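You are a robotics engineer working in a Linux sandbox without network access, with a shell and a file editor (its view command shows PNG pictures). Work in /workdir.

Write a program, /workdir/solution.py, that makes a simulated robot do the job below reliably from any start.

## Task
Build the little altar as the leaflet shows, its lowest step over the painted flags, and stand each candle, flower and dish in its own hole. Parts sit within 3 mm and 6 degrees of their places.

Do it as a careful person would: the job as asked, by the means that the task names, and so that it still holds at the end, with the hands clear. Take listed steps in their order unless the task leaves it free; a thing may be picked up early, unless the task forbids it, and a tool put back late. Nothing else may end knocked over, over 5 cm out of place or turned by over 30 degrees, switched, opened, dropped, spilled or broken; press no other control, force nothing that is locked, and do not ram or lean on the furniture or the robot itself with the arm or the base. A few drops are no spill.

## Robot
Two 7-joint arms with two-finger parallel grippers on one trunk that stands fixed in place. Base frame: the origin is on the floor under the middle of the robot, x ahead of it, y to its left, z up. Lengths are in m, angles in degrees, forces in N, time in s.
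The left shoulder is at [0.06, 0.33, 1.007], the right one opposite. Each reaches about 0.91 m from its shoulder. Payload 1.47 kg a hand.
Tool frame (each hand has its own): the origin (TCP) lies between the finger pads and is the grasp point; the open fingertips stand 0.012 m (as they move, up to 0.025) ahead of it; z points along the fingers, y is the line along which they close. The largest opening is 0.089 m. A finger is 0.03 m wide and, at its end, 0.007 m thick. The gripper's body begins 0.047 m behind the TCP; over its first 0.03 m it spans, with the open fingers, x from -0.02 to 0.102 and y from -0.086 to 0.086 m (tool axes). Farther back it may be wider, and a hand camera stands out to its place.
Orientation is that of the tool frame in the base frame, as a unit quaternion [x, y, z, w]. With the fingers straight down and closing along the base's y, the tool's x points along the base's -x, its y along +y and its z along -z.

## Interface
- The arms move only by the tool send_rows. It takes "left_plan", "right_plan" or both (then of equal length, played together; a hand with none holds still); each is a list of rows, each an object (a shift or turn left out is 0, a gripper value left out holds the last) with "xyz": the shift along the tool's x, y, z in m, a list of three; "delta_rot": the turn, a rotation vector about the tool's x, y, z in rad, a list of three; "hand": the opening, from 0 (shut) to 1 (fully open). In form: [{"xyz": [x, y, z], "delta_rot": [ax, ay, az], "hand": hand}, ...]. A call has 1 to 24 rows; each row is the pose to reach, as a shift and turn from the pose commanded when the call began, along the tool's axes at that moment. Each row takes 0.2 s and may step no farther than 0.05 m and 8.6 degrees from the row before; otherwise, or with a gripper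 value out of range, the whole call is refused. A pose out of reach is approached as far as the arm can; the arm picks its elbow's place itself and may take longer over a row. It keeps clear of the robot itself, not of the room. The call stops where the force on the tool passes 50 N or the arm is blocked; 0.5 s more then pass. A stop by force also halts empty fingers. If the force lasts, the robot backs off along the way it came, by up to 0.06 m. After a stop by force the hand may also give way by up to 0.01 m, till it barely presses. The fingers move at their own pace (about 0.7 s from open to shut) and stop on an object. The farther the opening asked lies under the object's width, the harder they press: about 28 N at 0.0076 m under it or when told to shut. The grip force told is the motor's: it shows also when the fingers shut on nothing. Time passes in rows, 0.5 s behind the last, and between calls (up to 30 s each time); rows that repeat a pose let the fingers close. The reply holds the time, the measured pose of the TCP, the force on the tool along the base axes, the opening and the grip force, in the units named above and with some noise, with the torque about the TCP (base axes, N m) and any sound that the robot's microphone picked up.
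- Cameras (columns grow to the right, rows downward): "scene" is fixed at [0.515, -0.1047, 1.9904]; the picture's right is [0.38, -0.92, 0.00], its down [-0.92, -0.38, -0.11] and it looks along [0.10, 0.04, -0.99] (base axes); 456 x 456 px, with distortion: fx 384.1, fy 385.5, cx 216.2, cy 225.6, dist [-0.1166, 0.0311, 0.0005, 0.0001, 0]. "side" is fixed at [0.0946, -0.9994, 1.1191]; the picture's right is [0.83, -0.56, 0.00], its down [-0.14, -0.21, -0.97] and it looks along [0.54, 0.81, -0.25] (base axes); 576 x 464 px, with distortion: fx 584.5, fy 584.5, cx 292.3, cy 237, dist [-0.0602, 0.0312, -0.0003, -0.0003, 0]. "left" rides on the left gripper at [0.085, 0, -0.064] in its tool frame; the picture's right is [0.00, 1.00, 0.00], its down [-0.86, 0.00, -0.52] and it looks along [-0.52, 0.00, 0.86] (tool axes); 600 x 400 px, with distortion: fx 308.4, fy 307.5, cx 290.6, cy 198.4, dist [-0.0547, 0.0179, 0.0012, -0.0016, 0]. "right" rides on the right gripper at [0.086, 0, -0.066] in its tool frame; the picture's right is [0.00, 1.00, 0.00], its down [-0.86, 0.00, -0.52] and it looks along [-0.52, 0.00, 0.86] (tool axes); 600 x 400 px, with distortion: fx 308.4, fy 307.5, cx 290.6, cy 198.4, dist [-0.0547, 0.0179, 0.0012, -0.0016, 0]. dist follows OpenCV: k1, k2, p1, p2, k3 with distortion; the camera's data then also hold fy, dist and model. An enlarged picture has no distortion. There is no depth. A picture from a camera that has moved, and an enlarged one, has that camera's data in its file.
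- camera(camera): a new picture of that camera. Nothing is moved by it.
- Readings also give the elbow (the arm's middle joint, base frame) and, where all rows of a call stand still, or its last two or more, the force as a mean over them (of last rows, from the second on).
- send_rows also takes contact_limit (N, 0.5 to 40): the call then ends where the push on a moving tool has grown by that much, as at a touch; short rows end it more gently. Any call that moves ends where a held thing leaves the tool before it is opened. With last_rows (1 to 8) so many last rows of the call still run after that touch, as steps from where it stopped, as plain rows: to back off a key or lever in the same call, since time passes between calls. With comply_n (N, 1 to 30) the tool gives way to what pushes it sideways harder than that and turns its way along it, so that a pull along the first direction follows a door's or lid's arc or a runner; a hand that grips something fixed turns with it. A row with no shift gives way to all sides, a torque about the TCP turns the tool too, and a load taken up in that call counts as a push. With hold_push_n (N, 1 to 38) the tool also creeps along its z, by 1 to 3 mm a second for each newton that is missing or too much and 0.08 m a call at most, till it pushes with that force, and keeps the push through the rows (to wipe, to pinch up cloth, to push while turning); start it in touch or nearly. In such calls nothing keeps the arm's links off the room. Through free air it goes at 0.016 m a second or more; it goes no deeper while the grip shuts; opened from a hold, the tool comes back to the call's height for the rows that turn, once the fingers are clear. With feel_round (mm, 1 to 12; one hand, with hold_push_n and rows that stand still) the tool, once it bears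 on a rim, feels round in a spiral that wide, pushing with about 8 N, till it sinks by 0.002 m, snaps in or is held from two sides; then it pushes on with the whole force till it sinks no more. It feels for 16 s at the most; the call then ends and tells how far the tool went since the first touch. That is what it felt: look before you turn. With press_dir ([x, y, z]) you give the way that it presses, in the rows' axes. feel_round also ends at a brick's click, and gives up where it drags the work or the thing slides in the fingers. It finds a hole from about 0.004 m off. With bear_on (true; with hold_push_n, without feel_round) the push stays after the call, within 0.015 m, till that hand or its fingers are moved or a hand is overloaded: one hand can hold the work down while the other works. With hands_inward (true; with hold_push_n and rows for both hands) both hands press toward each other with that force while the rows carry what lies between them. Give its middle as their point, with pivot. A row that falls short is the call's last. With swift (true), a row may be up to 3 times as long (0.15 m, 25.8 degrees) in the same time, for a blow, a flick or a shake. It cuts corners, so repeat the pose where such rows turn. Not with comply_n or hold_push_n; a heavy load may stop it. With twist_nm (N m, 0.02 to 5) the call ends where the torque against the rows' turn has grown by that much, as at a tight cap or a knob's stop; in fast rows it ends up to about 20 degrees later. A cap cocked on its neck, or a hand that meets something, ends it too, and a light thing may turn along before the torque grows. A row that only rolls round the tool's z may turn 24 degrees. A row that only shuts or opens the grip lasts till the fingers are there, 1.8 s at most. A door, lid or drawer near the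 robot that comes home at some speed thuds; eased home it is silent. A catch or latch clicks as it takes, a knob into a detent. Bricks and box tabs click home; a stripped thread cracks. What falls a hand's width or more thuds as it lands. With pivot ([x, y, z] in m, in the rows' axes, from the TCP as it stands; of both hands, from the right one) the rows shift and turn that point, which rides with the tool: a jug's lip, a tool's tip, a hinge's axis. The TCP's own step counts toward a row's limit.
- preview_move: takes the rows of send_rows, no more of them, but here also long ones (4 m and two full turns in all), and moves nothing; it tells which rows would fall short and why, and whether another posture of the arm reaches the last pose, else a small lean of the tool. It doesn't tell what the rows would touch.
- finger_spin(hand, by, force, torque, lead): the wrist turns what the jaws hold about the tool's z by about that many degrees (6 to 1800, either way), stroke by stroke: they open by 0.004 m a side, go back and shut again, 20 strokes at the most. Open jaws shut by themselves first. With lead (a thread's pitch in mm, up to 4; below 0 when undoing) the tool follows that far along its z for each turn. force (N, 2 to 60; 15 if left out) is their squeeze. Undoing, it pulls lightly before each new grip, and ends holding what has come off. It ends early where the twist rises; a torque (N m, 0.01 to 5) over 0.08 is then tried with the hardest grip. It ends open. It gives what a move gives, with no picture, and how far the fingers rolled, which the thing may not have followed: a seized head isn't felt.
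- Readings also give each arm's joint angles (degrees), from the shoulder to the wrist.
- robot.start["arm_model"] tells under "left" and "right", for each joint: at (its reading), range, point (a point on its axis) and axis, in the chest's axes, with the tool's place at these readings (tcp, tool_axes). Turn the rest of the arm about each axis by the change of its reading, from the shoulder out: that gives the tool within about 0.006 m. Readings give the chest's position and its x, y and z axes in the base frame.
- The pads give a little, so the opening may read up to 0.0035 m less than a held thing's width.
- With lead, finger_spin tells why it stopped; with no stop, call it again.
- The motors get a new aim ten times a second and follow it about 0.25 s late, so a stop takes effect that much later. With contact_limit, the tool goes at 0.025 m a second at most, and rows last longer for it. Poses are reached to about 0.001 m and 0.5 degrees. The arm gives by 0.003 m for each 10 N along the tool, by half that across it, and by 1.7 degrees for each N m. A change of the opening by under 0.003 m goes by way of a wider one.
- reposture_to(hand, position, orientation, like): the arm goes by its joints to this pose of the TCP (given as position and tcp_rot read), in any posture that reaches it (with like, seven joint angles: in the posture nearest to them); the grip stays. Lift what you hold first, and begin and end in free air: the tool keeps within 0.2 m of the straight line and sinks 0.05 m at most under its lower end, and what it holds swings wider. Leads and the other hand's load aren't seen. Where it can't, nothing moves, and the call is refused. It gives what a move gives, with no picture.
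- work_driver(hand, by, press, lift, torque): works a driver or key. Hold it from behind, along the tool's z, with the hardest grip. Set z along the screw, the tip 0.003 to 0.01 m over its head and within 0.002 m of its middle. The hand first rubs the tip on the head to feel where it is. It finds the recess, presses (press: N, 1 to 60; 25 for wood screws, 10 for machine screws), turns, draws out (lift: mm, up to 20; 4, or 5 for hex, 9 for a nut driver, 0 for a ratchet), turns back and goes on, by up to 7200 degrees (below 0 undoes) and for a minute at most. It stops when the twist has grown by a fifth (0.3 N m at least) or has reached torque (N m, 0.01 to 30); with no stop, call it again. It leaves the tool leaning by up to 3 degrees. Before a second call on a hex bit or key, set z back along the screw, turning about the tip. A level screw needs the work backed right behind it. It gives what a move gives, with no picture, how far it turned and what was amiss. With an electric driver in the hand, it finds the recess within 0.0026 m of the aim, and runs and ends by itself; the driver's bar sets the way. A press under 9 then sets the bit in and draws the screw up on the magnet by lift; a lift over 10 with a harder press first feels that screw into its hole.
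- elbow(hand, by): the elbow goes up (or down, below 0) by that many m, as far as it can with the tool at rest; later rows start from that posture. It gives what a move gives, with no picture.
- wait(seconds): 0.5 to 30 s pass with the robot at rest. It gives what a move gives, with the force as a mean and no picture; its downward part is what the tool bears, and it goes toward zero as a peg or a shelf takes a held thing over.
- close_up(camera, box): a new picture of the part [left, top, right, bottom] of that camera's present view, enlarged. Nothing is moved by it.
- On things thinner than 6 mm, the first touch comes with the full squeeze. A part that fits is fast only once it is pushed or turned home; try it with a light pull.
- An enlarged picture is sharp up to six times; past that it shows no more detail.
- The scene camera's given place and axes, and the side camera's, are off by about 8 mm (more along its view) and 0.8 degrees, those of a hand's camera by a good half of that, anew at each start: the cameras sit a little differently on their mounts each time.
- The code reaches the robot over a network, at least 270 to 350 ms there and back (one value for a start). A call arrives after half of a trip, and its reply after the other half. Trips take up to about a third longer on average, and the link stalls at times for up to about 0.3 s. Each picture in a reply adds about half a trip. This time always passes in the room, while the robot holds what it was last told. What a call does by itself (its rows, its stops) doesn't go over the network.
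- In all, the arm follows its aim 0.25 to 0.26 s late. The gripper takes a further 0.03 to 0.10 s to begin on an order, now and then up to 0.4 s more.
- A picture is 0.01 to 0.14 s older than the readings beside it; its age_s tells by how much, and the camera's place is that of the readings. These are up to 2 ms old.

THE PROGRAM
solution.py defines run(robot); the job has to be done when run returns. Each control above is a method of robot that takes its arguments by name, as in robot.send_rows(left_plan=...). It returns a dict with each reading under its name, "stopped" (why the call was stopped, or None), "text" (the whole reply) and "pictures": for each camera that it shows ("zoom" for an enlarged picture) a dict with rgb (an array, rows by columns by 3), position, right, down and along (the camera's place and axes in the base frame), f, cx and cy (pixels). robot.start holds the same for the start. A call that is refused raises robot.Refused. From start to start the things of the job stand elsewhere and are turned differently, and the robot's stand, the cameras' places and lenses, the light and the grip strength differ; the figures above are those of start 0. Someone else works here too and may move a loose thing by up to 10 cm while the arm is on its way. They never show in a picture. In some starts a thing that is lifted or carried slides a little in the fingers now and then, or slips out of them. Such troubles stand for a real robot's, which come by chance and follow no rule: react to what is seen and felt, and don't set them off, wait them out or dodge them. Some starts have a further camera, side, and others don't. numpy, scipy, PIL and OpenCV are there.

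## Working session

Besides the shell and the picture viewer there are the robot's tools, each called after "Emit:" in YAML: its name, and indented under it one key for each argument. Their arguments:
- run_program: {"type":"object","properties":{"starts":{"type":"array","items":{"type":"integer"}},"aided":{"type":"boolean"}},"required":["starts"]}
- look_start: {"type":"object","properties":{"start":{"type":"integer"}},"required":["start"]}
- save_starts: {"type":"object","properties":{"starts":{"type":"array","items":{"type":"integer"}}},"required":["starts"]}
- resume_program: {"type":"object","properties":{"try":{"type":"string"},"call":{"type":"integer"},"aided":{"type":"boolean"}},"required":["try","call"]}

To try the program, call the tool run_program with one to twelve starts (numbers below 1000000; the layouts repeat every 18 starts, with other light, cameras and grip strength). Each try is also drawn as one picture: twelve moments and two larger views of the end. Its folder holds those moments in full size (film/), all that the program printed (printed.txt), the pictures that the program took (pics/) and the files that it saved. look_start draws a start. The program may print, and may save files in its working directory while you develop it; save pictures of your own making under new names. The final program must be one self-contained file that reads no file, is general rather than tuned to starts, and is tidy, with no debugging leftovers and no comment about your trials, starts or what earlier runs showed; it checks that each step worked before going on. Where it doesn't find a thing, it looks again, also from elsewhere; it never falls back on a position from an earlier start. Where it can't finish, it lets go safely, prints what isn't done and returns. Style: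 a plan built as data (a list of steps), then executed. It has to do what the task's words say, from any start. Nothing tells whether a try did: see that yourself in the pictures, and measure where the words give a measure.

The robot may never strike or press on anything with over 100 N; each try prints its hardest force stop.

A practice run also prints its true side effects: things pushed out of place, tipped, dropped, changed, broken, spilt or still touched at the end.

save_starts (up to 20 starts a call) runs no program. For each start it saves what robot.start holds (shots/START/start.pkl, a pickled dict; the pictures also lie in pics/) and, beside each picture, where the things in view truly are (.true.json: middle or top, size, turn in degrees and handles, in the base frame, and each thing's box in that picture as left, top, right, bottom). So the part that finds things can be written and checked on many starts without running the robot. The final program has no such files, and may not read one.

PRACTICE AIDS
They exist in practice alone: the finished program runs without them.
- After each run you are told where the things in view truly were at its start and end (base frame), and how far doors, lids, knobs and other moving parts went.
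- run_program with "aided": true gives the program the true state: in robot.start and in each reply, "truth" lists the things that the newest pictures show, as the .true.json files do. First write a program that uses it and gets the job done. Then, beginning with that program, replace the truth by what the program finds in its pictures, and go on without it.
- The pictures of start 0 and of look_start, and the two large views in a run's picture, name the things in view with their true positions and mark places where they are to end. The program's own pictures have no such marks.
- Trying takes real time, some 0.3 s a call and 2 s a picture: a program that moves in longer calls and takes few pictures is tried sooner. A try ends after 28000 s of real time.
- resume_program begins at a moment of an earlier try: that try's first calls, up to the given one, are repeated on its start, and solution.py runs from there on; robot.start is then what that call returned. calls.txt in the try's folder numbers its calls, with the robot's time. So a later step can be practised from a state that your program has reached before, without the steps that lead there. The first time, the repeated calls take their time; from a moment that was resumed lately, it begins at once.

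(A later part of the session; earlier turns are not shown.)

Emit:
run_program:
  starts: [182,183,184,185,186,187,188,189,190,191,192,193]

```text
start 182: the program ran to its end; ended at 1281 s after 625 calls; force stops 0; side effects: none; picture: runs/030_start182/film.png
truly, at the start (base frame, m): altar base middle [0.796, -0.053, 0.751], turned -103.0 degrees; stepped side middle [0.845, -0.272, 0.8], turned -90.0 degrees; stepped side middle [0.845, -0.328, 0.8], turned -90.0 degrees; altar step middle [0.742, 0.174, 0.756], turned -3.0 degrees; altar step middle [0.683, 0.344, 0.754], turned 2.0 degrees; altar step middle [0.779, 0.26, 0.756], turned 1.0 degrees; wooden cross middle [0.695, -0.32, 0.799], turned -90.0 degrees; arch post middle [0.645, -0.27, 0.791], turned -90.0 degrees; potted marigold middle [0.695, -0.27, 0.772], turned -90.0 degrees; altar candle middle [0.645, -0.32, 0.773], turned -90.0 degrees; altar candle middle [0.595, -0.32, 0.773], turned -90.0 degrees; gourd bowl middle [0.562, 0.067, 0.753], turned -83.0 degrees; arch post middle [0.645, -0.37, 0.791], turned -90.0 degrees; potted marigold middle [0.695, -0.37, 0.772], turned -90.0 degrees; altar candle middle [0.595, -0.27, 0.773], turned -90.0 degrees; altar candle middle [0.595, -0.37, 0.773], turned -90.0 degrees
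truly, at the end (base frame, m): altar base middle [0.628, -0.069, 0.751], turned -91.0 degrees; stepped side middle [0.626, -0.169, 0.802], turned -91.0 degrees; stepped side middle [0.629, 0.031, 0.802], turned -91.0 degrees; altar step middle [0.567, -0.069, 0.796], turned -91.0 degrees; altar step middle [0.628, -0.07, 0.826], turned -91.0 degrees; altar step middle [0.687, -0.071, 0.856], turned -91.0 degrees; wooden cross middle [0.687, -0.071, 0.903], turned -91.0 degrees; arch post middle [0.689, 0.048, 0.895], turned -120.0 degrees; potted marigold middle [0.688, -0.01, 0.877], turned -156.0 degrees; altar candle middle [0.629, 0.002, 0.847], turned -16.0 degrees; altar candle middle [0.628, -0.046, 0.847], turned -1.0 degrees; gourd bowl middle [0.568, -0.001, 0.807], turned -124.0 degrees; arch post middle [0.686, -0.189, 0.895], turned -78.0 degrees; potted marigold middle [0.686, -0.13, 0.877], turned -64.0 degrees; altar candle middle [0.627, -0.142, 0.847], turned 18.0 degrees; altar candle middle [0.627, -0.094, 0.847], turned 13.0 degrees
The altar is built.

start 183: the program ran to its end; ended at 1322 s after 627 calls; force stops 0; side effects: none; picture: runs/030_start183/film.png
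truly, at the start (base frame, m): altar base middle [0.79, -0.061, 0.751], turned -92.0 degrees; stepped side middle [0.845, -0.272, 0.8], turned -90.0 degrees; stepped side middle [0.845, -0.328, 0.8], turned -90.0 degrees; altar step middle [0.737, 0.144, 0.756], turned -1.0 degrees; altar step middle [0.703, 0.343, 0.756], turned 1.0 degrees; altar step middle [0.706, 0.246, 0.756], turned 1.0 degrees; wooden cross middle [0.695, -0.32, 0.799], turned -90.0 degrees; arch post middle [0.645, -0.27, 0.791], turned -90.0 degrees; potted marigold middle [0.695, -0.27, 0.772], turned -90.0 degrees; altar candle middle [0.645, -0.32, 0.773], turned -90.0 degrees; altar candle middle [0.595, -0.32, 0.773], turned -90.0 degrees; gourd bowl middle [0.64, 0.061, 0.753], turned -90.0 degrees; arch post middle [0.645, -0.37, 0.791], turned -90.0 degrees; potted marigold middle [0.695, -0.37, 0.772], turned -90.0 degrees; altar candle middle [0.595, -0.27, 0.773], turned -90.0 degrees; altar candle middle [0.595, -0.37, 0.773], turned -90.0 degrees
truly, at the end (base frame, m): altar base middle [0.627, -0.083, 0.751], turned -91.0 degrees; stepped side middle [0.629, 0.017, 0.802], turned -91.0 degrees; stepped side middle [0.625, -0.183, 0.802], turned -91.0 degrees; altar step middle [0.567, -0.082, 0.796], turned -91.0 degrees; altar step middle [0.628, -0.083, 0.826], turned -91.0 degrees; altar step middle [0.687, -0.084, 0.856], turned -91.0 degrees; wooden cross middle [0.687, -0.084, 0.903], turned -91.0 degrees; arch post middle [0.69, 0.035, 0.895], turned -104.0 degrees; potted marigold middle [0.689, -0.024, 0.877], turned -150.0 degrees; altar candle middle [0.627, -0.155, 0.847], turned -11.0 degrees; altar candle middle [0.628, -0.059, 0.847], turned 0.0 degrees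; gourd bowl middle [0.568, -0.014, 0.807], turned -119.0 degrees; arch post middle [0.685, -0.202, 0.895], turned -79.0 degrees; potted marigold middle [0.686, -0.144, 0.877], turned -67.0 degrees; altar candle middle [0.629, -0.011, 0.847], turned -6.0 degrees; altar candle middle [0.628, -0.107, 0.847], turned 13.0 degrees
The altar is built.

start 184: the program ran to its end; ended at 1334 s after 626 calls; force stops 0; side effects: none; picture: runs/030_start184/film.png
truly, at the start (base frame, m): altar base middle [0.756, -0.061, 0.751], turned -86.0 degrees; stepped side middle [0.845, -0.272, 0.8], turned -90.0 degrees; stepped side middle [0.845, -0.328, 0.8], turned -90.0 degrees; altar step middle [0.7, 0.156, 0.756], turned -1.0 degrees; altar step middle [0.74, 0.347, 0.756], turned 0.0 degrees; altar step middle [0.723, 0.254, 0.756], turned 3.0 degrees; wooden cross middle [0.695, -0.32, 0.799], turned -90.0 degrees; arch post middle [0.645, -0.27, 0.791], turned -90.0 degrees; potted marigold middle [0.695, -0.27, 0.772], turned -90.0 degrees; altar candle middle [0.645, -0.32, 0.773], turned -90.0 degrees; altar candle middle [0.595, -0.32, 0.773], turned -90.0 degrees; gourd bowl middle [0.558, 0.063, 0.753], turned -84.0 degrees; arch post middle [0.645, -0.37, 0.791], turned -90.0 degrees; potted marigold middle [0.695, -0.37, 0.772], turned -90.0 degrees; altar candle middle [0.595, -0.27, 0.773], turned -90.0 degrees; altar candle middle [0.595, -0.37, 0.773], turned -90.0 degrees
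truly, at the end (base frame, m): altar base middle [0.627, -0.059, 0.751], turned -91.0 degrees; stepped side middle [0.628, 0.041, 0.802], turned -91.0 degrees; stepped side middle [0.626, -0.159, 0.802], turned -91.0 degrees; altar step middle [0.567, -0.059, 0.796], turned -90.0 degrees; altar step middle [0.627, -0.059, 0.826], turned -91.0 degrees; altar step middle [0.687, -0.059, 0.856], turned -91.0 degrees; wooden cross middle [0.687, -0.059, 0.903], turned -91.0 degrees; arch post middle [0.686, -0.178, 0.895], turned -84.0 degrees; potted marigold middle [0.688, 0.001, 0.877], turned -59.0 degrees; altar candle middle [0.626, -0.131, 0.847], turned 10.0 degrees; altar candle middle [0.627, -0.035, 0.847], turned 3.0 degrees; gourd bowl middle [0.568, 0.008, 0.807], turned -117.0 degrees; arch post middle [0.688, 0.059, 0.895], turned -34.0 degrees; potted marigold middle [0.687, -0.119, 0.877], turned -65.0 degrees; altar candle middle [0.627, 0.013, 0.847], turned 6.0 degrees; altar candle middle [0.626, -0.084, 0.847], turned 16.0 degrees
The altar is built.

start 185: the program ran to its end; ended at 1302 s after 619 calls; force stops 0; side effects: none; picture: runs/030_start185/film.png
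truly, at the start (base frame, m): altar base middle [0.775, -0.053, 0.751], turned -78.0 degrees; stepped side middle [0.845, -0.272, 0.8], turned -90.0 degrees; stepped side middle [0.845, -0.328, 0.8], turned -90.0 degrees; altar step middle [0.758, 0.167, 0.756], turned 4.0 degrees; altar step middle [0.76, 0.393, 0.754], turned -4.0 degrees; altar step middle [0.72, 0.299, 0.756], turned -1.0 degrees; wooden cross middle [0.695, -0.32, 0.799], turned -90.0 degrees; arch post middle [0.645, -0.27, 0.791], turned -90.0 degrees; potted marigold middle [0.695, -0.27, 0.772], turned -90.0 degrees; altar candle middle [0.645, -0.32, 0.773], turned -90.0 degrees; altar candle middle [0.595, -0.32, 0.773], turned -90.0 degrees; gourd bowl middle [0.602, 0.009, 0.753], turned -79.0 degrees; arch post middle [0.645, -0.37, 0.791], turned -90.0 degrees; potted marigold middle [0.695, -0.37, 0.772], turned -90.0 degrees; altar candle middle [0.595, -0.27, 0.773], turned -90.0 degrees; altar candle middle [0.595, -0.37, 0.773], turned -90.0 degrees
truly, at the end (base frame, m): altar base middle [0.627, -0.061, 0.751], turned -91.0 degrees; stepped side middle [0.628, 0.039, 0.802], turned -90.0 degrees; stepped side middle [0.626, -0.161, 0.802], turned -90.0 degrees; altar step middle [0.567, -0.06, 0.796], turned -91.0 degrees; altar step middle [0.627, -0.061, 0.826], turned -91.0 degrees; altar step middle [0.687, -0.061, 0.856], turned -91.0 degrees; wooden cross middle [0.687, -0.061, 0.903], turned -91.0 degrees; arch post middle [0.688, 0.057, 0.895], turned -87.0 degrees; potted marigold middle [0.688, -0.001, 0.877], turned -61.0 degrees; altar candle middle [0.626, -0.132, 0.847], turned 6.0 degrees; altar candle middle [0.628, -0.036, 0.847], turned -1.0 degrees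; gourd bowl middle [0.566, -0.128, 0.807], turned -91.0 degrees; arch post middle [0.685, -0.179, 0.895], turned -76.0 degrees; potted marigold middle [0.686, -0.121, 0.877], turned -60.0 degrees; altar candle middle [0.629, 0.011, 0.847], turned 19.0 degrees; altar candle middle [0.627, -0.085, 0.847], turned 16.0 degrees
The altar is built.

start 186: the program ran to its end; ended at 1328 s after 623 calls; force stops 0; side effects: none; picture: runs/030_start186/film.png
truly, at the start (base frame, m): altar base middle [0.796, -0.059, 0.751], turned -74.0 degrees; stepped side middle [0.845, -0.272, 0.8], turned -90.0 degrees; stepped side middle [0.845, -0.328, 0.8], turned -90.0 degrees; altar step middle [0.755, 0.159, 0.756], turned 0.0 degrees; altar step middle [0.74, 0.347, 0.756], turned 0.0 degrees; altar step middle [0.778, 0.248, 0.756], turned -4.0 degrees; wooden cross middle [0.695, -0.32, 0.799], turned -90.0 degrees; arch post middle [0.645, -0.27, 0.791], turned -90.0 degrees; potted marigold middle [0.695, -0.27, 0.772], turned -90.0 degrees; altar candle middle [0.645, -0.32, 0.773], turned -90.0 degrees; altar candle middle [0.595, -0.32, 0.773], turned -90.0 degrees; gourd bowl middle [0.593, 0.06, 0.753], turned -71.0 degrees; arch post middle [0.645, -0.37, 0.791], turned -90.0 degrees; potted marigold middle [0.695, -0.37, 0.772], turned -90.0 degrees; altar candle middle [0.595, -0.27, 0.773], turned -90.0 degrees; altar candle middle [0.595, -0.37, 0.773], turned -90.0 degrees
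truly, at the end (base frame, m): altar base middle [0.628, -0.059, 0.751], turned -91.0 degrees; stepped side middle [0.627, -0.159, 0.802], turned -91.0 degrees; stepped side middle [0.63, 0.041, 0.802], turned -91.0 degrees; altar step middle [0.569, -0.059, 0.796], turned -91.0 degrees; altar step middle [0.629, -0.059, 0.826], turned -91.0 degrees; altar step middle [0.688, -0.06, 0.856], turned -91.0 degrees; wooden cross middle [0.689, -0.06, 0.903], turned -91.0 degrees; arch post middle [0.69, 0.058, 0.895], turned -91.0 degrees; potted marigold middle [0.689, -0.001, 0.877], turned -61.0 degrees; altar candle middle [0.628, -0.131, 0.847], turned 7.0 degrees; altar candle middle [0.629, -0.035, 0.847], turned 11.0 degrees; gourd bowl middle [0.57, 0.009, 0.807], turned -103.0 degrees; arch post middle [0.687, -0.178, 0.895], turned -77.0 degrees; potted marigold middle [0.688, -0.12, 0.877], turned -61.0 degrees; altar candle middle [0.63, 0.013, 0.847], turned -1.0 degrees; altar candle middle [0.628, -0.084, 0.847], turned 15.0 degrees
The altar is built.

start 187: the program ran to its end; ended at 1453 s after 672 calls; force stops 0; side effects: none; picture: runs/030_start187/film.png
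truly, at the start (base frame, m): altar base middle [0.745, -0.062, 0.751], turned -92.0 degrees; stepped side middle [0.845, -0.272, 0.8], turned -90.0 degrees; stepped side middle [0.845, -0.328, 0.8], turned -90.0 degrees; altar step middle [0.744, 0.166, 0.756], turned 5.0 degrees; altar step middle [0.705, 0.368, 0.756], turned -1.0 degrees; altar step middle [0.755, 0.258, 0.756], turned 0.0 degrees; wooden cross middle [0.695, -0.32, 0.799], turned -90.0 degrees; arch post middle [0.645, -0.27, 0.791], turned -90.0 degrees; potted marigold middle [0.695, -0.27, 0.772], turned -90.0 degrees; altar candle middle [0.645, -0.32, 0.773], turned -90.0 degrees; altar candle middle [0.595, -0.32, 0.773], turned -90.0 degrees; gourd bowl middle [0.574, 0.074, 0.753], turned -88.0 degrees; arch post middle [0.645, -0.37, 0.791], turned -90.0 degrees; potted marigold middle [0.695, -0.37, 0.772], turned -90.0 degrees; altar candle middle [0.595, -0.27, 0.773], turned -90.0 degrees; altar candle middle [0.595, -0.37, 0.773], turned -90.0 degrees
truly, at the end (base frame, m): altar base middle [0.629, -0.062, 0.751], turned -91.0 degrees; stepped side middle [0.631, 0.038, 0.802], turned -91.0 degrees; stepped side middle [0.627, -0.162, 0.802], turned -91.0 degrees; altar step middle [0.57, -0.061, 0.796], turned -91.0 degrees; altar step middle [0.63, -0.061, 0.826], turned -91.0 degrees; altar step middle [0.689, -0.063, 0.856], turned -91.0 degrees; wooden cross middle [0.69, -0.062, 0.903], turned -91.0 degrees; arch post middle [0.692, 0.055, 0.895], turned -77.0 degrees; potted marigold middle [0.69, -0.002, 0.877], turned -154.0 degrees; altar candle middle [0.632, 0.011, 0.847], turned 27.0 degrees; altar candle middle [0.63, -0.038, 0.847], turned 0.0 degrees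; gourd bowl middle [0.572, 0.007, 0.807], turned -122.0 degrees; arch post middle [0.687, -0.181, 0.895], turned -72.0 degrees; potted marigold middle [0.689, -0.123, 0.877], turned -73.0 degrees; altar candle middle [0.628, -0.134, 0.847], turned -1.0 degrees; altar candle middle [0.629, -0.086, 0.847], turned 12.0 degrees
Trouble in the step draw_base: the cream bowl isn't where it was
The altar is built.

start 188: the program ran to its end; ended at 1320 s after 626 calls; force stops 0; side effects: none; picture: runs/030_start188/film.png
truly, at the start (base frame, m): altar base middle [0.742, -0.051, 0.751], turned -92.0 degrees; stepped side middle [0.845, -0.272, 0.8], turned -90.0 degrees; stepped side middle [0.845, -0.328, 0.8], turned -90.0 degrees; altar step middle [0.719, 0.174, 0.756], turned 2.0 degrees; altar step middle [0.758, 0.364, 0.756], turned -1.0 degrees; altar step middle [0.686, 0.281, 0.756], turned 1.0 degrees; wooden cross middle [0.695, -0.32, 0.799], turned -90.0 degrees; arch post middle [0.645, -0.27, 0.791], turned -90.0 degrees; potted marigold middle [0.695, -0.27, 0.772], turned -90.0 degrees; altar candle middle [0.645, -0.32, 0.773], turned -90.0 degrees; altar candle middle [0.595, -0.32, 0.773], turned -90.0 degrees; gourd bowl middle [0.576, 0.095, 0.753], turned -76.0 degrees; arch post middle [0.645, -0.37, 0.791], turned -90.0 degrees; potted marigold middle [0.695, -0.37, 0.772], turned -90.0 degrees; altar candle middle [0.595, -0.27, 0.773], turned -90.0 degrees; altar candle middle [0.595, -0.37, 0.773], turned -90.0 degrees
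truly, at the end (base frame, m): altar base middle [0.628, -0.05, 0.751], turned -91.0 degrees; stepped side middle [0.63, 0.05, 0.802], turned -91.0 degrees; stepped side middle [0.626, -0.15, 0.802], turned -91.0 degrees; altar step middle [0.568, -0.049, 0.796], turned -91.0 degrees; altar step middle [0.628, -0.05, 0.826], turned -91.0 degrees; altar step middle [0.688, -0.051, 0.856], turned -91.0 degrees; wooden cross middle [0.689, -0.051, 0.903], turned -91.0 degrees; arch post middle [0.691, 0.067, 0.895], turned -88.0 degrees; potted marigold middle [0.69, 0.009, 0.877], turned -32.0 degrees; altar candle middle [0.627, -0.122, 0.847], turned 10.0 degrees; altar candle middle [0.629, -0.026, 0.847], turned 0.0 degrees; gourd bowl middle [0.57, 0.019, 0.807], turned -106.0 degrees; arch post middle [0.686, -0.169, 0.895], turned -72.0 degrees; potted marigold middle [0.687, -0.111, 0.877], turned -67.0 degrees; altar candle middle [0.63, 0.022, 0.847], turned -3.0 degrees; altar candle middle [0.628, -0.074, 0.847], turned 11.0 degrees
The altar is built.

start 189: the program ran to its end; ended at 1327 s after 631 calls; force stops 0; side effects: none; picture: runs/030_start189/film.png
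truly, at the start (base frame, m): altar base middle [0.79, -0.072, 0.751], turned -94.0 degrees; stepped side middle [0.845, -0.272, 0.8], turned -90.0 degrees; stepped side middle [0.845, -0.328, 0.8], turned -90.0 degrees; altar step middle [0.685, 0.164, 0.754], turned -2.0 degrees; altar step middle [0.737, 0.369, 0.756], turned 1.0 degrees; altar step middle [0.702, 0.254, 0.756], turned -4.0 degrees; wooden cross middle [0.695, -0.32, 0.799], turned -90.0 degrees; arch post middle [0.645, -0.27, 0.791], turned -90.0 degrees; potted marigold middle [0.695, -0.27, 0.772], turned -90.0 degrees; altar candle middle [0.645, -0.32, 0.773], turned -90.0 degrees; altar candle middle [0.595, -0.32, 0.773], turned -90.0 degrees; gourd bowl middle [0.601, 0.089, 0.753], turned -76.0 degrees; arch post middle [0.645, -0.37, 0.791], turned -90.0 degrees; potted marigold middle [0.695, -0.37, 0.772], turned -90.0 degrees; altar candle middle [0.595, -0.27, 0.773], turned -90.0 degrees; altar candle middle [0.595, -0.37, 0.773], turned -90.0 degrees
truly, at the end (base frame, m): altar base middle [0.626, -0.06, 0.751], turned -91.0 degrees; stepped side middle [0.627, 0.04, 0.802], turned -91.0 degrees; stepped side middle [0.626, -0.16, 0.802], turned -91.0 degrees; altar step middle [0.567, -0.06, 0.796], turned -90.0 degrees; altar step middle [0.626, -0.06, 0.826], turned -90.0 degrees; altar step middle [0.687, -0.061, 0.856], turned -90.0 degrees; wooden cross middle [0.687, -0.061, 0.903], turned -90.0 degrees; arch post middle [0.687, 0.057, 0.895], turned -85.0 degrees; potted marigold middle [0.686, -0.121, 0.877], turned -76.0 degrees; altar candle middle [0.626, -0.133, 0.847], turned 10.0 degrees; altar candle middle [0.627, -0.037, 0.847], turned 2.0 degrees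; gourd bowl middle [0.567, 0.008, 0.807], turned -107.0 degrees; arch post middle [0.686, -0.179, 0.895], turned -75.0 degrees; potted marigold middle [0.686, -0.001, 0.877], turned -35.0 degrees; altar candle middle [0.626, 0.011, 0.847], turned 8.0 degrees; altar candle middle [0.627, -0.085, 0.847], turned 13.0 degrees
The altar is built.

start 190: the program ran to its end; ended at 1372 s after 645 calls; force stops 0; side effects: none; picture: runs/030_start190/film.png
truly, at the start (base frame, m): altar base middle [0.785, -0.04, 0.751], turned -75.0 degrees; stepped side middle [0.845, -0.272, 0.8], turned -90.0 degrees; stepped side middle [0.845, -0.328, 0.8], turned -90.0 degrees; altar step middle [0.74, 0.173, 0.756], turned 0.0 degrees; altar step middle [0.745, 0.373, 0.756], turned 0.0 degrees; altar step middle [0.705, 0.267, 0.756], turned -2.0 degrees; wooden cross middle [0.695, -0.32, 0.799], turned -90.0 degrees; arch post middle [0.645, -0.27, 0.791], turned -90.0 degrees; potted marigold middle [0.695, -0.27, 0.772], turned -90.0 degrees; altar candle middle [0.645, -0.32, 0.773], turned -90.0 degrees; altar candle middle [0.595, -0.32, 0.773], turned -90.0 degrees; gourd bowl middle [0.568, 0.025, 0.753], turned -85.0 degrees; arch post middle [0.645, -0.37, 0.791], turned -90.0 degrees; potted marigold middle [0.695, -0.37, 0.772], turned -90.0 degrees; altar candle middle [0.595, -0.27, 0.773], turned -90.0 degrees; altar candle middle [0.595, -0.37, 0.773], turned -90.0 degrees
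truly, at the end (base frame, m): altar base middle [0.626, -0.068, 0.751], turned -91.0 degrees; stepped side middle [0.625, -0.168, 0.802], turned -91.0 degrees; stepped side middle [0.627, 0.032, 0.802], turned -91.0 degrees; altar step middle [0.566, -0.068, 0.796], turned -91.0 degrees; altar step middle [0.625, -0.068, 0.826], turned -91.0 degrees; altar step middle [0.686, -0.069, 0.856], turned -91.0 degrees; wooden cross middle [0.686, -0.07, 0.903], turned -91.0 degrees; arch post middle [0.687, 0.049, 0.895], turned -62.0 degrees; potted marigold middle [0.686, -0.01, 0.877], turned -160.0 degrees; altar candle middle [0.625, -0.14, 0.847], turned -9.0 degrees; altar candle middle [0.626, -0.044, 0.847], turned 5.0 degrees; gourd bowl middle [0.566, -0.136, 0.807], turned -107.0 degrees; arch post middle [0.685, -0.188, 0.895], turned -78.0 degrees; potted marigold middle [0.685, -0.129, 0.877], turned -61.0 degrees; altar candle middle [0.626, 0.004, 0.847], turned -14.0 degrees; altar candle middle [0.625, -0.092, 0.847], turned 15.0 degrees
The altar is built.

start 191: the program ran to its end; ended at 1305 s after 627 calls; force stops 0; side effects: none; picture: runs/030_start191/film.png
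truly, at the start (base frame, m): altar base middle [0.742, -0.088, 0.751], turned -91.0 degrees; stepped side middle [0.845, -0.272, 0.8], turned -90.0 degrees; stepped side middle [0.845, -0.328, 0.8], turned -90.0 degrees; altar step middle [0.735, 0.17, 0.756], turned -1.0 degrees; altar step middle [0.761, 0.374, 0.756], turned 3.0 degrees; altar step middle [0.687, 0.249, 0.756], turned 0.0 degrees; wooden cross middle [0.695, -0.32, 0.799], turned -90.0 degrees; arch post middle [0.645, -0.27, 0.791], turned -90.0 degrees; potted marigold middle [0.695, -0.27, 0.772], turned -90.0 degrees; altar candle middle [0.645, -0.32, 0.773], turned -90.0 degrees; altar candle middle [0.595, -0.32, 0.773], turned -90.0 degrees; gourd bowl middle [0.571, 0.011, 0.753], turned -106.0 degrees; arch post middle [0.645, -0.37, 0.791], turned -90.0 degrees; potted marigold middle [0.695, -0.37, 0.772], turned -90.0 degrees; altar candle middle [0.595, -0.27, 0.773], turned -90.0 degrees; altar candle middle [0.595, -0.37, 0.773], turned -90.0 degrees
truly, at the end (base frame, m): altar base middle [0.625, -0.061, 0.751], turned -91.0 degrees; stepped side middle [0.626, 0.04, 0.802], turned -91.0 degrees; stepped side middle [0.624, -0.16, 0.802], turned -91.0 degrees; altar step middle [0.565, -0.06, 0.796], turned -91.0 degrees; altar step middle [0.625, -0.06, 0.826], turned -91.0 degrees; altar step middle [0.685, -0.061, 0.856], turned -91.0 degrees; wooden cross middle [0.685, -0.061, 0.903], turned -91.0 degrees; arch post middle [0.687, 0.056, 0.895], turned -88.0 degrees; potted marigold middle [0.686, -0.001, 0.877], turned -53.0 degrees; altar candle middle [0.627, 0.012, 0.847], turned 11.0 degrees; altar candle middle [0.626, -0.036, 0.847], turned 0.0 degrees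; gourd bowl middle [0.567, 0.008, 0.807], turned -147.0 degrees; arch post middle [0.683, -0.18, 0.895], turned -74.0 degrees; potted marigold middle [0.684, -0.121, 0.877], turned -64.0 degrees; altar candle middle [0.625, -0.132, 0.847], turned -7.0 degrees; altar candle middle [0.625, -0.084, 0.847], turned 12.0 degrees
The altar is built.

start 192: the program ran to its end; ended at 1304 s after 621 calls; force stops 0; side effects: none; picture: runs/030_start192/film.png
truly, at the start (base frame, m): altar base middle [0.79, -0.064, 0.751], turned -95.0 degrees; stepped side middle [0.845, -0.272, 0.8], turned -90.0 degrees; stepped side middle [0.845, -0.328, 0.8], turned -90.0 degrees; altar step middle [0.741, 0.164, 0.756], turned 2.0 degrees; altar step middle [0.666, 0.378, 0.756], turned -6.0 degrees; altar step middle [0.698, 0.281, 0.756], turned 3.0 degrees; wooden cross middle [0.695, -0.32, 0.799], turned -90.0 degrees; arch post middle [0.645, -0.27, 0.791], turned -90.0 degrees; potted marigold middle [0.695, -0.27, 0.772], turned -90.0 degrees; altar candle middle [0.645, -0.32, 0.773], turned -90.0 degrees; altar candle middle [0.595, -0.32, 0.773], turned -90.0 degrees; gourd bowl middle [0.608, 0.044, 0.753], turned -84.0 degrees; arch post middle [0.645, -0.37, 0.791], turned -90.0 degrees; potted marigold middle [0.695, -0.37, 0.772], turned -90.0 degrees; altar candle middle [0.595, -0.27, 0.773], turned -90.0 degrees; altar candle middle [0.595, -0.37, 0.773], turned -90.0 degrees
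truly, at the end (base frame, m): altar base middle [0.626, -0.071, 0.751], turned -91.0 degrees; stepped side middle [0.627, 0.029, 0.802], turned -91.0 degrees; stepped side middle [0.624, -0.171, 0.802], turned -91.0 degrees; altar step middle [0.565, -0.07, 0.796], turned -91.0 degrees; altar step middle [0.625, -0.071, 0.826], turned -91.0 degrees; altar step middle [0.685, -0.072, 0.856], turned -91.0 degrees; wooden cross middle [0.685, -0.071, 0.903], turned -91.0 degrees; arch post middle [0.687, 0.046, 0.895], turned -106.0 degrees; potted marigold middle [0.686, -0.012, 0.877], turned -152.0 degrees; altar candle middle [0.626, 0.002, 0.847], turned -16.0 degrees; altar candle middle [0.625, -0.047, 0.847], turned 1.0 degrees; gourd bowl middle [0.565, -0.139, 0.807], turned -91.0 degrees; arch post middle [0.683, -0.19, 0.895], turned -80.0 degrees; potted marigold middle [0.684, -0.132, 0.877], turned -66.0 degrees; altar candle middle [0.624, -0.142, 0.847], turned 8.0 degrees; altar candle middle [0.624, -0.094, 0.847], turned 13.0 degrees
The altar is built.

start 193: the program ran to its end; ended at 2882 s after 1174 calls; force stops 0; side effects: none; picture: runs/030_start193/film.png
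truly, at the start (base frame, m): altar base middle [0.759, -0.037, 0.751], turned -90.0 degrees; stepped side middle [0.845, -0.272, 0.8], turned -90.0 degrees; stepped side middle [0.845, -0.328, 0.8], turned -90.0 degrees; altar step middle [0.702, 0.164, 0.756], turned 4.0 degrees; altar step middle [0.737, 0.391, 0.754], turned 5.0 degrees; altar step middle [0.701, 0.266, 0.756], turned 0.0 degrees; wooden cross middle [0.695, -0.32, 0.799], turned -90.0 degrees; arch post middle [0.645, -0.27, 0.791], turned -90.0 degrees; potted marigold middle [0.695, -0.27, 0.772], turned -90.0 degrees; altar candle middle [0.645, -0.32, 0.773], turned -90.0 degrees; altar candle middle [0.595, -0.32, 0.773], turned -90.0 degrees; gourd bowl middle [0.61, 0.059, 0.753], turned -83.0 degrees; arch post middle [0.645, -0.37, 0.791], turned -90.0 degrees; potted marigold middle [0.695, -0.37, 0.772], turned -90.0 degrees; altar candle middle [0.595, -0.27, 0.773], turned -90.0 degrees; altar candle middle [0.595, -0.37, 0.773], turned -90.0 degrees
truly, at the end (base frame, m): altar base middle [0.628, -0.065, 0.751], turned -91.0 degrees; stepped side middle [0.626, -0.165, 0.802], turned -91.0 degrees; stepped side middle [0.629, 0.035, 0.802], turned -91.0 degrees; altar step middle [0.568, -0.064, 0.796], turned -91.0 degrees; altar step middle [0.627, -0.065, 0.826], turned -91.0 degrees; altar step middle [0.687, -0.065, 0.856], turned -91.0 degrees; wooden cross middle [0.687, -0.065, 0.903], turned -92.0 degrees; arch post middle [0.645, -0.27, 0.791], turned -90.0 degrees; potted marigold middle [0.688, -0.006, 0.877], turned -74.0 degrees; altar candle middle [0.645, -0.32, 0.773], turned -90.0 degrees; altar candle middle [0.595, -0.32, 0.773], turned -90.0 degrees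; gourd bowl middle [0.585, 0.475, 0.753], turned -44.0 degrees; arch post middle [0.645, -0.37, 0.791], turned -92.0 degrees; potted marigold middle [0.687, -0.125, 0.877], turned -60.0 degrees; altar candle middle [0.595, -0.27, 0.773], turned -90.0 degrees; altar candle middle [0.595, -0.37, 0.773], turned -90.0 degrees
Trouble in the step mount: the wood post isn't to be seen
Trouble in the step mount: the wood post isn't to be seen
Trouble in the step mount: the fingers shut to 8 mm on the wood post
Trouble in the step mount: the wood post isn't to be seen
Trouble in the step mount: the wood post isn't to be seen
Trouble in the step mount: the wood post isn't to be seen
Trouble in the step mount: the wood post isn't to be seen
Trouble in the step mount: the wood post isn't to be seen
Trouble in the step mount: the right hand was stopped: stopped in row 8 (right hand): the force on the tool changed by as much as was asked; the commanded pose now lies on the row's line, as far along as the tool got
Trouble in the step mount: the wood post isn't to be seen
Trouble in the step mount: the wood post isn't where it was
Trouble in the step mount: the wood post couldn't be lifted from where it lay
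Stopped, because the wood post couldn't be lifted from where it lay. Not done:
   mount wood post at (60, -118, 120)
   mount wood post at (60, 118, 120)
   mount green arch at (60, 0, 190)
   mount white candle at (0, -72, 90)
   mount blue candle at (0, -24, 90)
   mount blue candle at (0, 24, 90)
   mount white candle at (0, 72, 90)
   mount red pot at (-60, 0, 60)
   mount cream bowl at (-60, -68, 60)
   mount cream bowl at (-60, 68, 60)
   inspect
```

```bash
cd /workdir && cat dev/replay.py && cat /tmp/q.py && cat dev/hooks.py && sed -n 1,5p runs/030_start193/calls.txt | cut -c1-300 && ls runs/030_start193/pics | grep -c png
```

```text
"""Replays a recorded run offline: replay.py RUNDIR [last call] ; keeps (tag, call, views, parts) in K"""
import sys, glob, os, copy
def load_calls(d):
    import pickle, cv2
    L=[]
    with open(d+'/calls.pkl','rb') as f:
        while True:
            try: L.append(pickle.load(f))
            except EOFError: break
    return L
class Done(BaseException): pass
class Replay:
    class Refused(Exception): pass
    def __init__(s,d,last=10**9):
        s.L=load_calls(d); s.start=s.L[0][2]; s.i=0; s.last=last; s.pics=sorted(glob.glob(d+'/pics/*_zoom.png'),key=lambda f:int(os.path.basename(f).split('_')[0])); s.k=0
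    def __getattr__(s,name):
        def call(**kw):
            s.i+=1
            if s.i>=len(s.L) or s.i>s.last: raise Done()
            n,a,r=s.L[s.i]
            if n!=name: raise Done(f'diverged at {s.i}: {n} vs {name}')
            if isinstance(r,str): raise s.Refused(r)
            if r['pictures']: r['pictures']['zoom']['rgb']=cv2.imread(s.pics[s.k])[...,::-1].copy(); s.k+=1
            return r
        return call
def replay(d,last=10**9,echo=True):
    exec(compile(open(d+'/solution.py').read(),d+'/solution.py','exec'),globals()); exec(open('dev/vis.py').read(),globals())
    DEV['echo']=True; K=[]
    if not echo: globals()['note']=lambda *a:None
    def kp(tag,views,parts):
        K.append((tag,DEV['calls'],[dict(pic=dict(rgb=v.rgb.astype(np.uint8),f=v.f,cx=v.centre[0],cy=v.centre[1],position=v.given[:3,3],right=v.given[:3,0],down=v.given[:3,1],along=v.given[:3,2]),mount=v.camera.mount.copy(),colour=v.camera.table_colour,grippers=[(s.corners[:,1].max(),T) for s,T in v.blockers],w=[[r[h+'_grip_width'] for _,_,r in R.L[:R.i+1] if h+'_grip_width' in r][-1] for h in HANDS]) for v in views],[(p.colour,p.kind,p.pose.copy(),p.sunk) for p in parts]))
    DEV['keep']=kp; R=Replay(d,last)
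    try: run(R)
    except Done as e: print('done',e)
    pickle.dump(K,open(d+'/kept.pkl','wb')); return K
if __name__=='__main__': replay(sys.argv[1],int(sys.argv[2]) if len(sys.argv)>2 else 10**9,False)
import cv2,glob,os,sys,numpy as np
def P(d,i):
    f=sorted(glob.glob(f'/workdir/runs/{d}/pics/*_zoom.png'),key=lambda f:int(os.path.basename(f).split('_')[0]))[i-1]; im=cv2.resize(cv2.imread(f),(450,300),interpolation=cv2.INTER_AREA); cv2.putText(im,f'{d[9:]}:{i}',(5,22),0,.7,(0,255,255),2); return im
rows=[np.hstack([P(a.split(':')[0],int(i)) for i in a.split(':')[1].split(',')]) for a in sys.argv[1:]]
cv2.imwrite('/workdir/v/a.png',np.vstack(rows))

# ---- DEV hooks
import pickle, time, os, glob, traceback
np.set_printoptions(precision=3, suppress=True, linewidth=200)
DEV = dict(clock=0.0, calls=0, pics=0, out=None, t0=time.time())
def note(*a):
    line = '[%d p%d %.0fs c%.0f] ' % (DEV['calls'], DEV['pics'], DEV['clock'], time.process_time()) + ' '.join(str(x) for x in a).replace('np.float64', '').replace('np.float32', '')
    if DEV.get('echo'): print(line)
    else:
        with open('log.txt', 'a') as f: f.write(line + '\n')
def change(A, B):
    d = difference(A, B); return '(%.1f %.1f %.1f|%.1f %.1f %.1f)' % (*(d[:3] / MM), *(d[3:] / DEG))
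def describe(h, T):
    P = Posture(h, T)
    return '<%.3f %.3f %.3f yaw%.0f lean%.0f sp%.0f q%s>' % (*T[:3, 3], np.degrees(np.arctan2(-T[0, 1], T[1, 1])) % 360 - 180, np.degrees(np.arcsin(T[2, 0])), P.spare / MM, P.joints[4:].round().astype(int))
def keep(tag, views, parts):
    if DEV.get('keep'): DEV['keep'](tag, views, parts)
class Recorder:
    def __init__(self, robot):
        self.robot, self.start, self.Refused = robot, robot.start, robot.Refused
        self.save = not DEV.get('echo')
        self.put(('start', {}, robot.start))
    def put(self, entry):
        if self.save:
            n, kw, r = entry
            if isinstance(r, dict) and n != 'start': r = dict(r, pictures={k: {a: b for a, b in p.items() if a != 'rgb'} for k, p in r.get('pictures', {}).items()})
            with open('calls.pkl', 'ab') as f: pickle.dump((n, kw, r), f)
    def __getattr__(self, name):
        def call(**kw):
            try: r = getattr(self.robot, name)(**kw)
            except self.Refused as e:
                self.put((name, kw, str(e))); note('REFUSED', name, e); raise
            DEV['calls'] += 1; DEV['clock'] = r.get('clock', DEV['clock']); DEV['pics'] += bool(r.get('pictures'))
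            self.put((name, kw, r))
            if r.get('stopped') and 'contact_limit' not in kw: note('STOP', r['stopped'])
            for l in r['text'].split('\n'):
                if 'sound' in l.lower() or 'out of reach' in l: note('TEXT', l[:200])
            return r
        return call
def recorded(robot): return Recorder(robot)
1 3.3 s reposture_to
2 7.2 s reposture_to
3 8.5 s wait
4 8.8 s close_up
5 10.3 s wait
350
```

View /workdir/runs/030_start193/film.png

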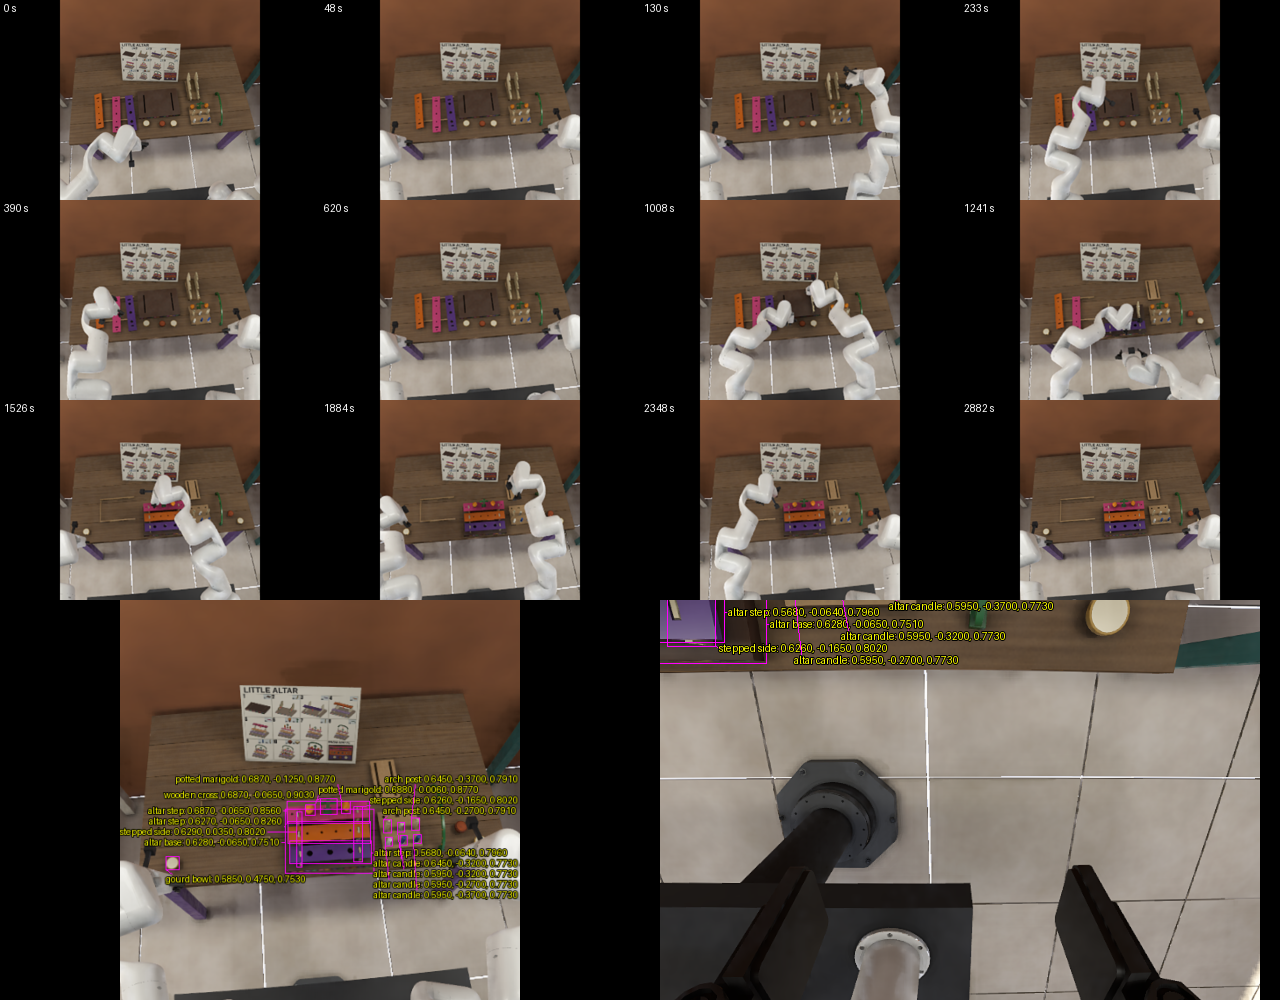

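```bash
cd /workdir && ls runs/030_start193/pics | head -12; cat runs/030_start193/pics/$(ls runs/030_start193/pics | grep zoom.json | head -5 | tail -1); echo; python3 /tmp/q.py 030_start193:4,5,6 030_start193:7,8,9 029_start175:4,5,6; cat src/d_find.py
```

```text
000_left.json
000_left.png
000_right.json
000_right.png
000_scene.json
000_scene.png
000_side.json
000_side.png
005_zoom.json
005_zoom.png
007_zoom.json
007_zoom.png
{"position": [0.7286, -0.0939, 1.002], "right": [1.0, 0.0033, 0.0044], "down": [0.0001, -0.8086, 0.5882], "along": [0.0055, -0.5882, -0.8086], "f": 293.5, "cx": 289.3, "cy": 197.5, "age_s": 0.047}


# ---------------------------------------------------------------- finding parts

# A colour is a line, from shade to glare, through (log red/green, log blue/green, log brightness), all
# taken relative to the table's colour; before the line stand its tolerances in hue and in brightness.
COLOURS = {
    "purple": (0.10, 0.6, [(0.2, 0.75, -0.6), (0.2, 1.02, 0.1), (-0.08, 0.5, 0.55)]),
    "pink": (0.10, 0.6, [(0.9, 0.55, -0.4), (0.8, 0.8, 0.35), (0.08, 0.38, 0.9)]),
    "orange": (0.08, 0.35, [(0.55, -1.2, -0.4), (0.43, -0.7, 0.1), (0.33, -0.25, 0.4), (0.03, 0.13, 0.9)]),
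    "green": (0.12, 0.6, [(-1.0, -0.42, -0.4), (-0.55, -0.25, -0.4), (-0.7, -0.15, 0), (-0.38, 0.17, 0.6)]),
    "blue": (0.12, 0.6, [(-0.35, 0.55, -0.7), (-0.57, 0.82, 0), (-0.35, 0.6, 0.5)]),
    "yellow": (0.09, 0.5, [(0.42, -1.15, -0.4), (0.26, -0.8, 0.25)]),
    "red": (0.09, 0.4, [(0.7, -0.3, -0.6), (0.5, -0.1, 0), (0.25, 0.05, 0.4)]),
    "white": (0.05, 0.25, [(-0.21, 0.22, 1.0), (-0.16, 0.18, 0.55), (-0.08, 0.08, 0.2)]),
    "cream": (0.06, 0.25, [(-0.21, 0.16, 1.0), (-0.1, -0.15, 0.65), (0.05, -0.5, 0)]),
    "wood": (0.05, 0.2, [(-0.16, 0.09, 0.85), (-0.14, 0.03, 0.55), (-0.08, -0.04, 0.25)]),
    "brown": (0.045, 0.25, [(-0.04, 0.16, 0), (0.04, 0.09, -0.25)]),
    "table": (0.04, 0.2, [(0, 0, 0.2), (0.02, -0.03, -0.4)]),
}


def likeness(colours, name, camera):
    """How well each pixel's colour fits the named one, 0 to 1."""
    hue, light, line = COLOURS[name]
    logs = np.log(colours / camera.table_colour + 0.03)
    scale = np.array([hue, hue, light], np.float32)
    x = np.stack([logs[..., 0] - logs[..., 1], logs[..., 2] - logs[..., 1], logs.mean(-1)], -1) / scale
    line = np.array(line, np.float32) / scale
    square = np.inf
    for a, b in zip(line, line[1:]):
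        share = np.clip((x - a) @ (b - a) / ((b - a) @ (b - a)), 0, 1)
        square = np.minimum(square, ((x - a - share[..., None] * (b - a)) ** 2).sum(-1))
    return np.exp(-0.5 * square).astype(np.float32)


def colour_map(view, name):
    if name not in view.maps:
        view.maps[name] = likeness(cv2.GaussianBlur(view.rgb, (0, 0), 0.7), name, view.camera)
    return view.maps[name]


def direction_map(view, blur):
    """The picture's edges as (cos, sin) of twice their normal's angle, widened by blur px."""
    if blur not in view.maps:
        logs = np.log(cv2.GaussianBlur(view.rgb, (0, 0), 0.7) + 20)
        gx, gy = (cv2.Sobel(logs, cv2.CV_32F, *order) / 8 for order in ((1, 0), (0, 1)))
        tensor = np.dstack([(gx * gx - gy * gy).sum(2), (2 * gx * gy).sum(2), (gx * gx + gy * gy).sum(2)])
        tensor = cv2.GaussianBlur(tensor, (0, 0), blur)
        view.maps[blur] = tensor[..., :2] / (tensor[..., 2:] + 0.004 / blur)
    return view.maps[blur]


def unclaimed(view, parts):
    """The pixels in which neither a gripper nor one of these parts is expected."""
    mask = np.ones(view.rgb.shape[:2], np.uint8)
    for solid, T in view.blockers + [(p.shape, p.pose) for p in parts]:
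        for hull in solid.hulls:
            pixels, depth = view.project(apply(T, hull.points))
            if depth.min() > 0.01:
                cv2.fillConvexPoly(mask, cv2.convexHull(pixels.clip(-9999, 9999).round().astype(np.int32)), 0)
    return mask > 0


def grain(part):
    """How closely a part's possible places must be tried."""
    return np.clip(part.shape.radius / 40, 1.5 * MM, 4 * MM)


def outline_scores(view, part, shifts, others=None):
    """How well a part's outline fits the view after each of some small shifts. others may hide it."""
    contour = Contour(view, part, others or (), whole=others is None)
    pick = np.flatnonzero(contour.outline)
    if len(pick) < 8:
        return np.zeros(len(shifts))
    length = contour.length[pick].cumsum()
    pick = pick[np.searchsorted(length, (np.arange(48) + 0.5) / 48 * length[-1])]
    normal, apart = contour.normals[pick], np.maximum(2.5 * MM * contour.scale[pick, None], 2)
    at = view.project(apply(part.pose, contour.local[pick]) + shifts[:, None])[0]
    twice = np.c_[normal[:, 0] ** 2 - normal[:, 1] ** 2, 2 * normal[:, 0] * normal[:, 1]]
    blur = int(np.clip(round(0.8 * grain(part) * np.median(contour.scale)), 1, 8))
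    edge = np.maximum((sample(direction_map(view, blur), at) * twice).sum(2), 0)
    inside, outside = (sample(colour_map(view, part.colour), at + k * apart * normal) * contour.painted[pick]
                       for k in (-1, 1))
    inside = np.maximum(inside, contour.unsure[pick])
    return (edge * (0.25 + 0.75 * inside) * (1 - 0.5 * outside) * view.contains(at)).mean(1)


def grid(first, second, reach, spacing):
    """Shifts in the plane of two directions."""
    steps = np.arange(-round(reach / spacing), round(reach / spacing) + 1) * spacing
    return (steps[:, None, None] * first + steps[:, None] * second).reshape(-1, 3)


def lock_on(views, part, poses, shifts, others=None):
    """Of some poses, each with each shift, the one at which the views together show the part best."""
    scored = []
    for T in poses:
        score = sum(outline_scores(view, replace(part, pose=T), shifts, others) for view in views)
        scored.append((score.max(), shifted(T, shifts[score.argmax()])))
    return max(scored, key=lambda entry: entry[0])[1]


def guesses(view, part, rests, known, near, radius, count):
    """The likeliest poses of a part in one view. rests: its possible poses, but for their x and y."""
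    height = apply(rests[0], ANCHORS[part.kind])[2]
    scale = view.f / view.project(view.at_height(view.size[None] / 2, height))[1][0]
    stride = max(1, round(grain(part) * scale))
    level = apply(rests[0], part.shape.corners)[:, 2].min()
    higher = [other for other in known if other.cloud[:, 2].max() > level + 5 * MM and "step" not in other.kind]
    coloured = (colour_map(view, part.colour) > 0.45) & unclaimed(view, higher)
    seeds = view.at_height(np.argwhere(coloured[::stride, ::stride])[:, ::-1] * stride, height)
    reach = np.min([np.linalg.norm((seeds - shoulder(hand))[:, :2], axis=1) for hand in HANDS], axis=0)
    seeds = seeds[(np.linalg.norm(seeds[:, :2] - near[:2], axis=1) < radius) & (reach < 0.87)]
    tiles, found = (seeds[:, :2] // 0.08) @ [1, 1000], []
    for tile, rest in itertools.product(np.unique(tiles), rests):
        places = (seeds[tiles == tile] - apply(rest, ANCHORS[part.kind])) * [1, 1, 0]
        score = outline_scores(view, replace(part, pose=shifted(rest, places.mean(0))), places - places.mean(0))
        for _ in range(3):
            best = score.argmax()
            found.append((score[best], shifted(rest, places[best])))
            score = np.where(np.linalg.norm(places - places[best], axis=1) < 0.02, 0, score)
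    chosen = []
    for score, T in sorted(found, key=lambda guess: -guess[0]):
        if score > 0.12 and len(chosen) < count and not any(alike(part, T, other, 8 * MM) for other in chosen):
            chosen.append(T)
    return chosen


def alike(part, A, B, within):
    """Whether a part fills the same room at both poses."""
    points = apply(inverse(B) @ A, part.shape.cloud[::7])
    return part.shape.distance(points).max() < within


# A point of each part whose pixel has the part's colour from any side.
ANCHORS = {kind: np.array(point) * MM for kind, point in {
    "base": (0, 0, 22), "side": (30, 0, 35), "purple step": (0, 34, 8), "orange step": (0, 0, 8),
    "pink step": (0, 30, 8), "marigold": (0, 0, 33), "cross": (0, 0, 70), "post": (0, 0, 60),
    "arch": (0, 0, 70), "candle": (0, 0, 38), "bowl": (0, 0, 20), "pot": (0, 0, 22)}.items()}


def commonest(colours):
    """The colour that most of these pixels share."""
    logs = np.log(colours + 2)
    x = np.c_[logs[:, 0] - logs[:, 1], logs[:, 2] - logs[:, 1], logs.mean(1) / 8] / 0.035
    tried = x[::max(1, len(x) // 150)]
    best = tried[np.argmax([(np.abs(x - t).max(1) < 1).sum() for t in tried])]
    return np.median(colours[np.abs(x - best).max(1) < 1.3], axis=0)


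def resting(kind, level, lean=np.eye(3), sunk=False):
    """A part's poses, all the way round, when it leans like that and rests on a surface at that height."""
    shape = SHAPES[kind]
    height = level - (0 if sunk else (shape.corners @ lean[2]).min())
    upright = lean[2, 2] > 0.99 or lean[2, 2] < -0.99
    if upright and kind in ROUND:
        return [pose(lean, (0, 0, height))]
    span = 180 if upright and kind != "side" else 360
    count = int(span * DEG * shape.radius / (9 * MM))
    return [pose(about("z", yaw) @ lean, (0, 0, height)) for yaw in np.linspace(-span / 2, span / 2, count, False)]


ROUND = ("marigold", "post", "candle", "bowl", "pot")


def search(part, views, rests, known, spread, near, radius, scouts=4, count=3):
    """Copies of a part, fitted wherever the first views (scouts) seem to show one; the best comes first."""
    tried, found = [], []
    shifts = grid(*np.eye(3)[:2], 0.25 * part.shape.radius, grain(part))
    for view in views[:scouts]:
        for T in guesses(view, part, rests, known, near, radius, count):
            T = lock_on(views, part, [T], shifts, known)
            if not any(alike(part, T, other, 3 * MM) for other in tried):
                trial = replace(part, pose=T)
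                fit(views, [Body([trial], spread)], known, max(6 * MM, 0.07 * part.shape.radius))
                tried += [T, trial.pose]
                if not any(overlap(trial, other) for other in known):
                    found.append(trial)
    best = []
    for trial in sorted(found, key=lambda p: -p.support):
        if not any(overlap(trial, other) for other in best):
            best.append(trial)
    return best


def overlap(a, b):
    """Whether two parts reach deep into each other."""
    if np.linalg.norm(a.middle - b.middle) > a.shape.radius + b.shape.radius:
        return False
    depth = b.shape.distance(apply(inverse(b.pose) @ a.pose, a.shape.cloud[a.shape.cloud[:, 2] >= 0]))
    return (depth < -2.5 * MM).mean() > 0.03 or (a.kind == b.kind and (depth < 3 * MM).mean() > 0.3)


def calibrate(views, landmarks, spread):
    """Finds how the views' cameras sit: matches each landmark in each view alone, then all together."""
    pinned = []
    for view, part in itertools.product(views, landmarks):
        if view.contains(view.project(part.cloud)[0]).mean() < 0.3:
            continue
        trial = replace(part, pose=lock_on([view], part, [part.pose], grid(*np.eye(3)[:2], 45 * MM, 3 * MM)))
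        others = [other for other in landmarks if other is not part]
        found = fit([view], [Body([trial], spread(part) + doubt(5, 0.5))], others, 12 * MM)
        if trial.support > 0.55:
            found[0].pin(part)
            pinned += found
    cameras = list({view.camera for view in views})
    solve(pinned, [Body([part], spread(part)) for part in landmarks], cameras, np.geomspace(60 * MM, 0.5 * MM, 12))
    return pinned
```

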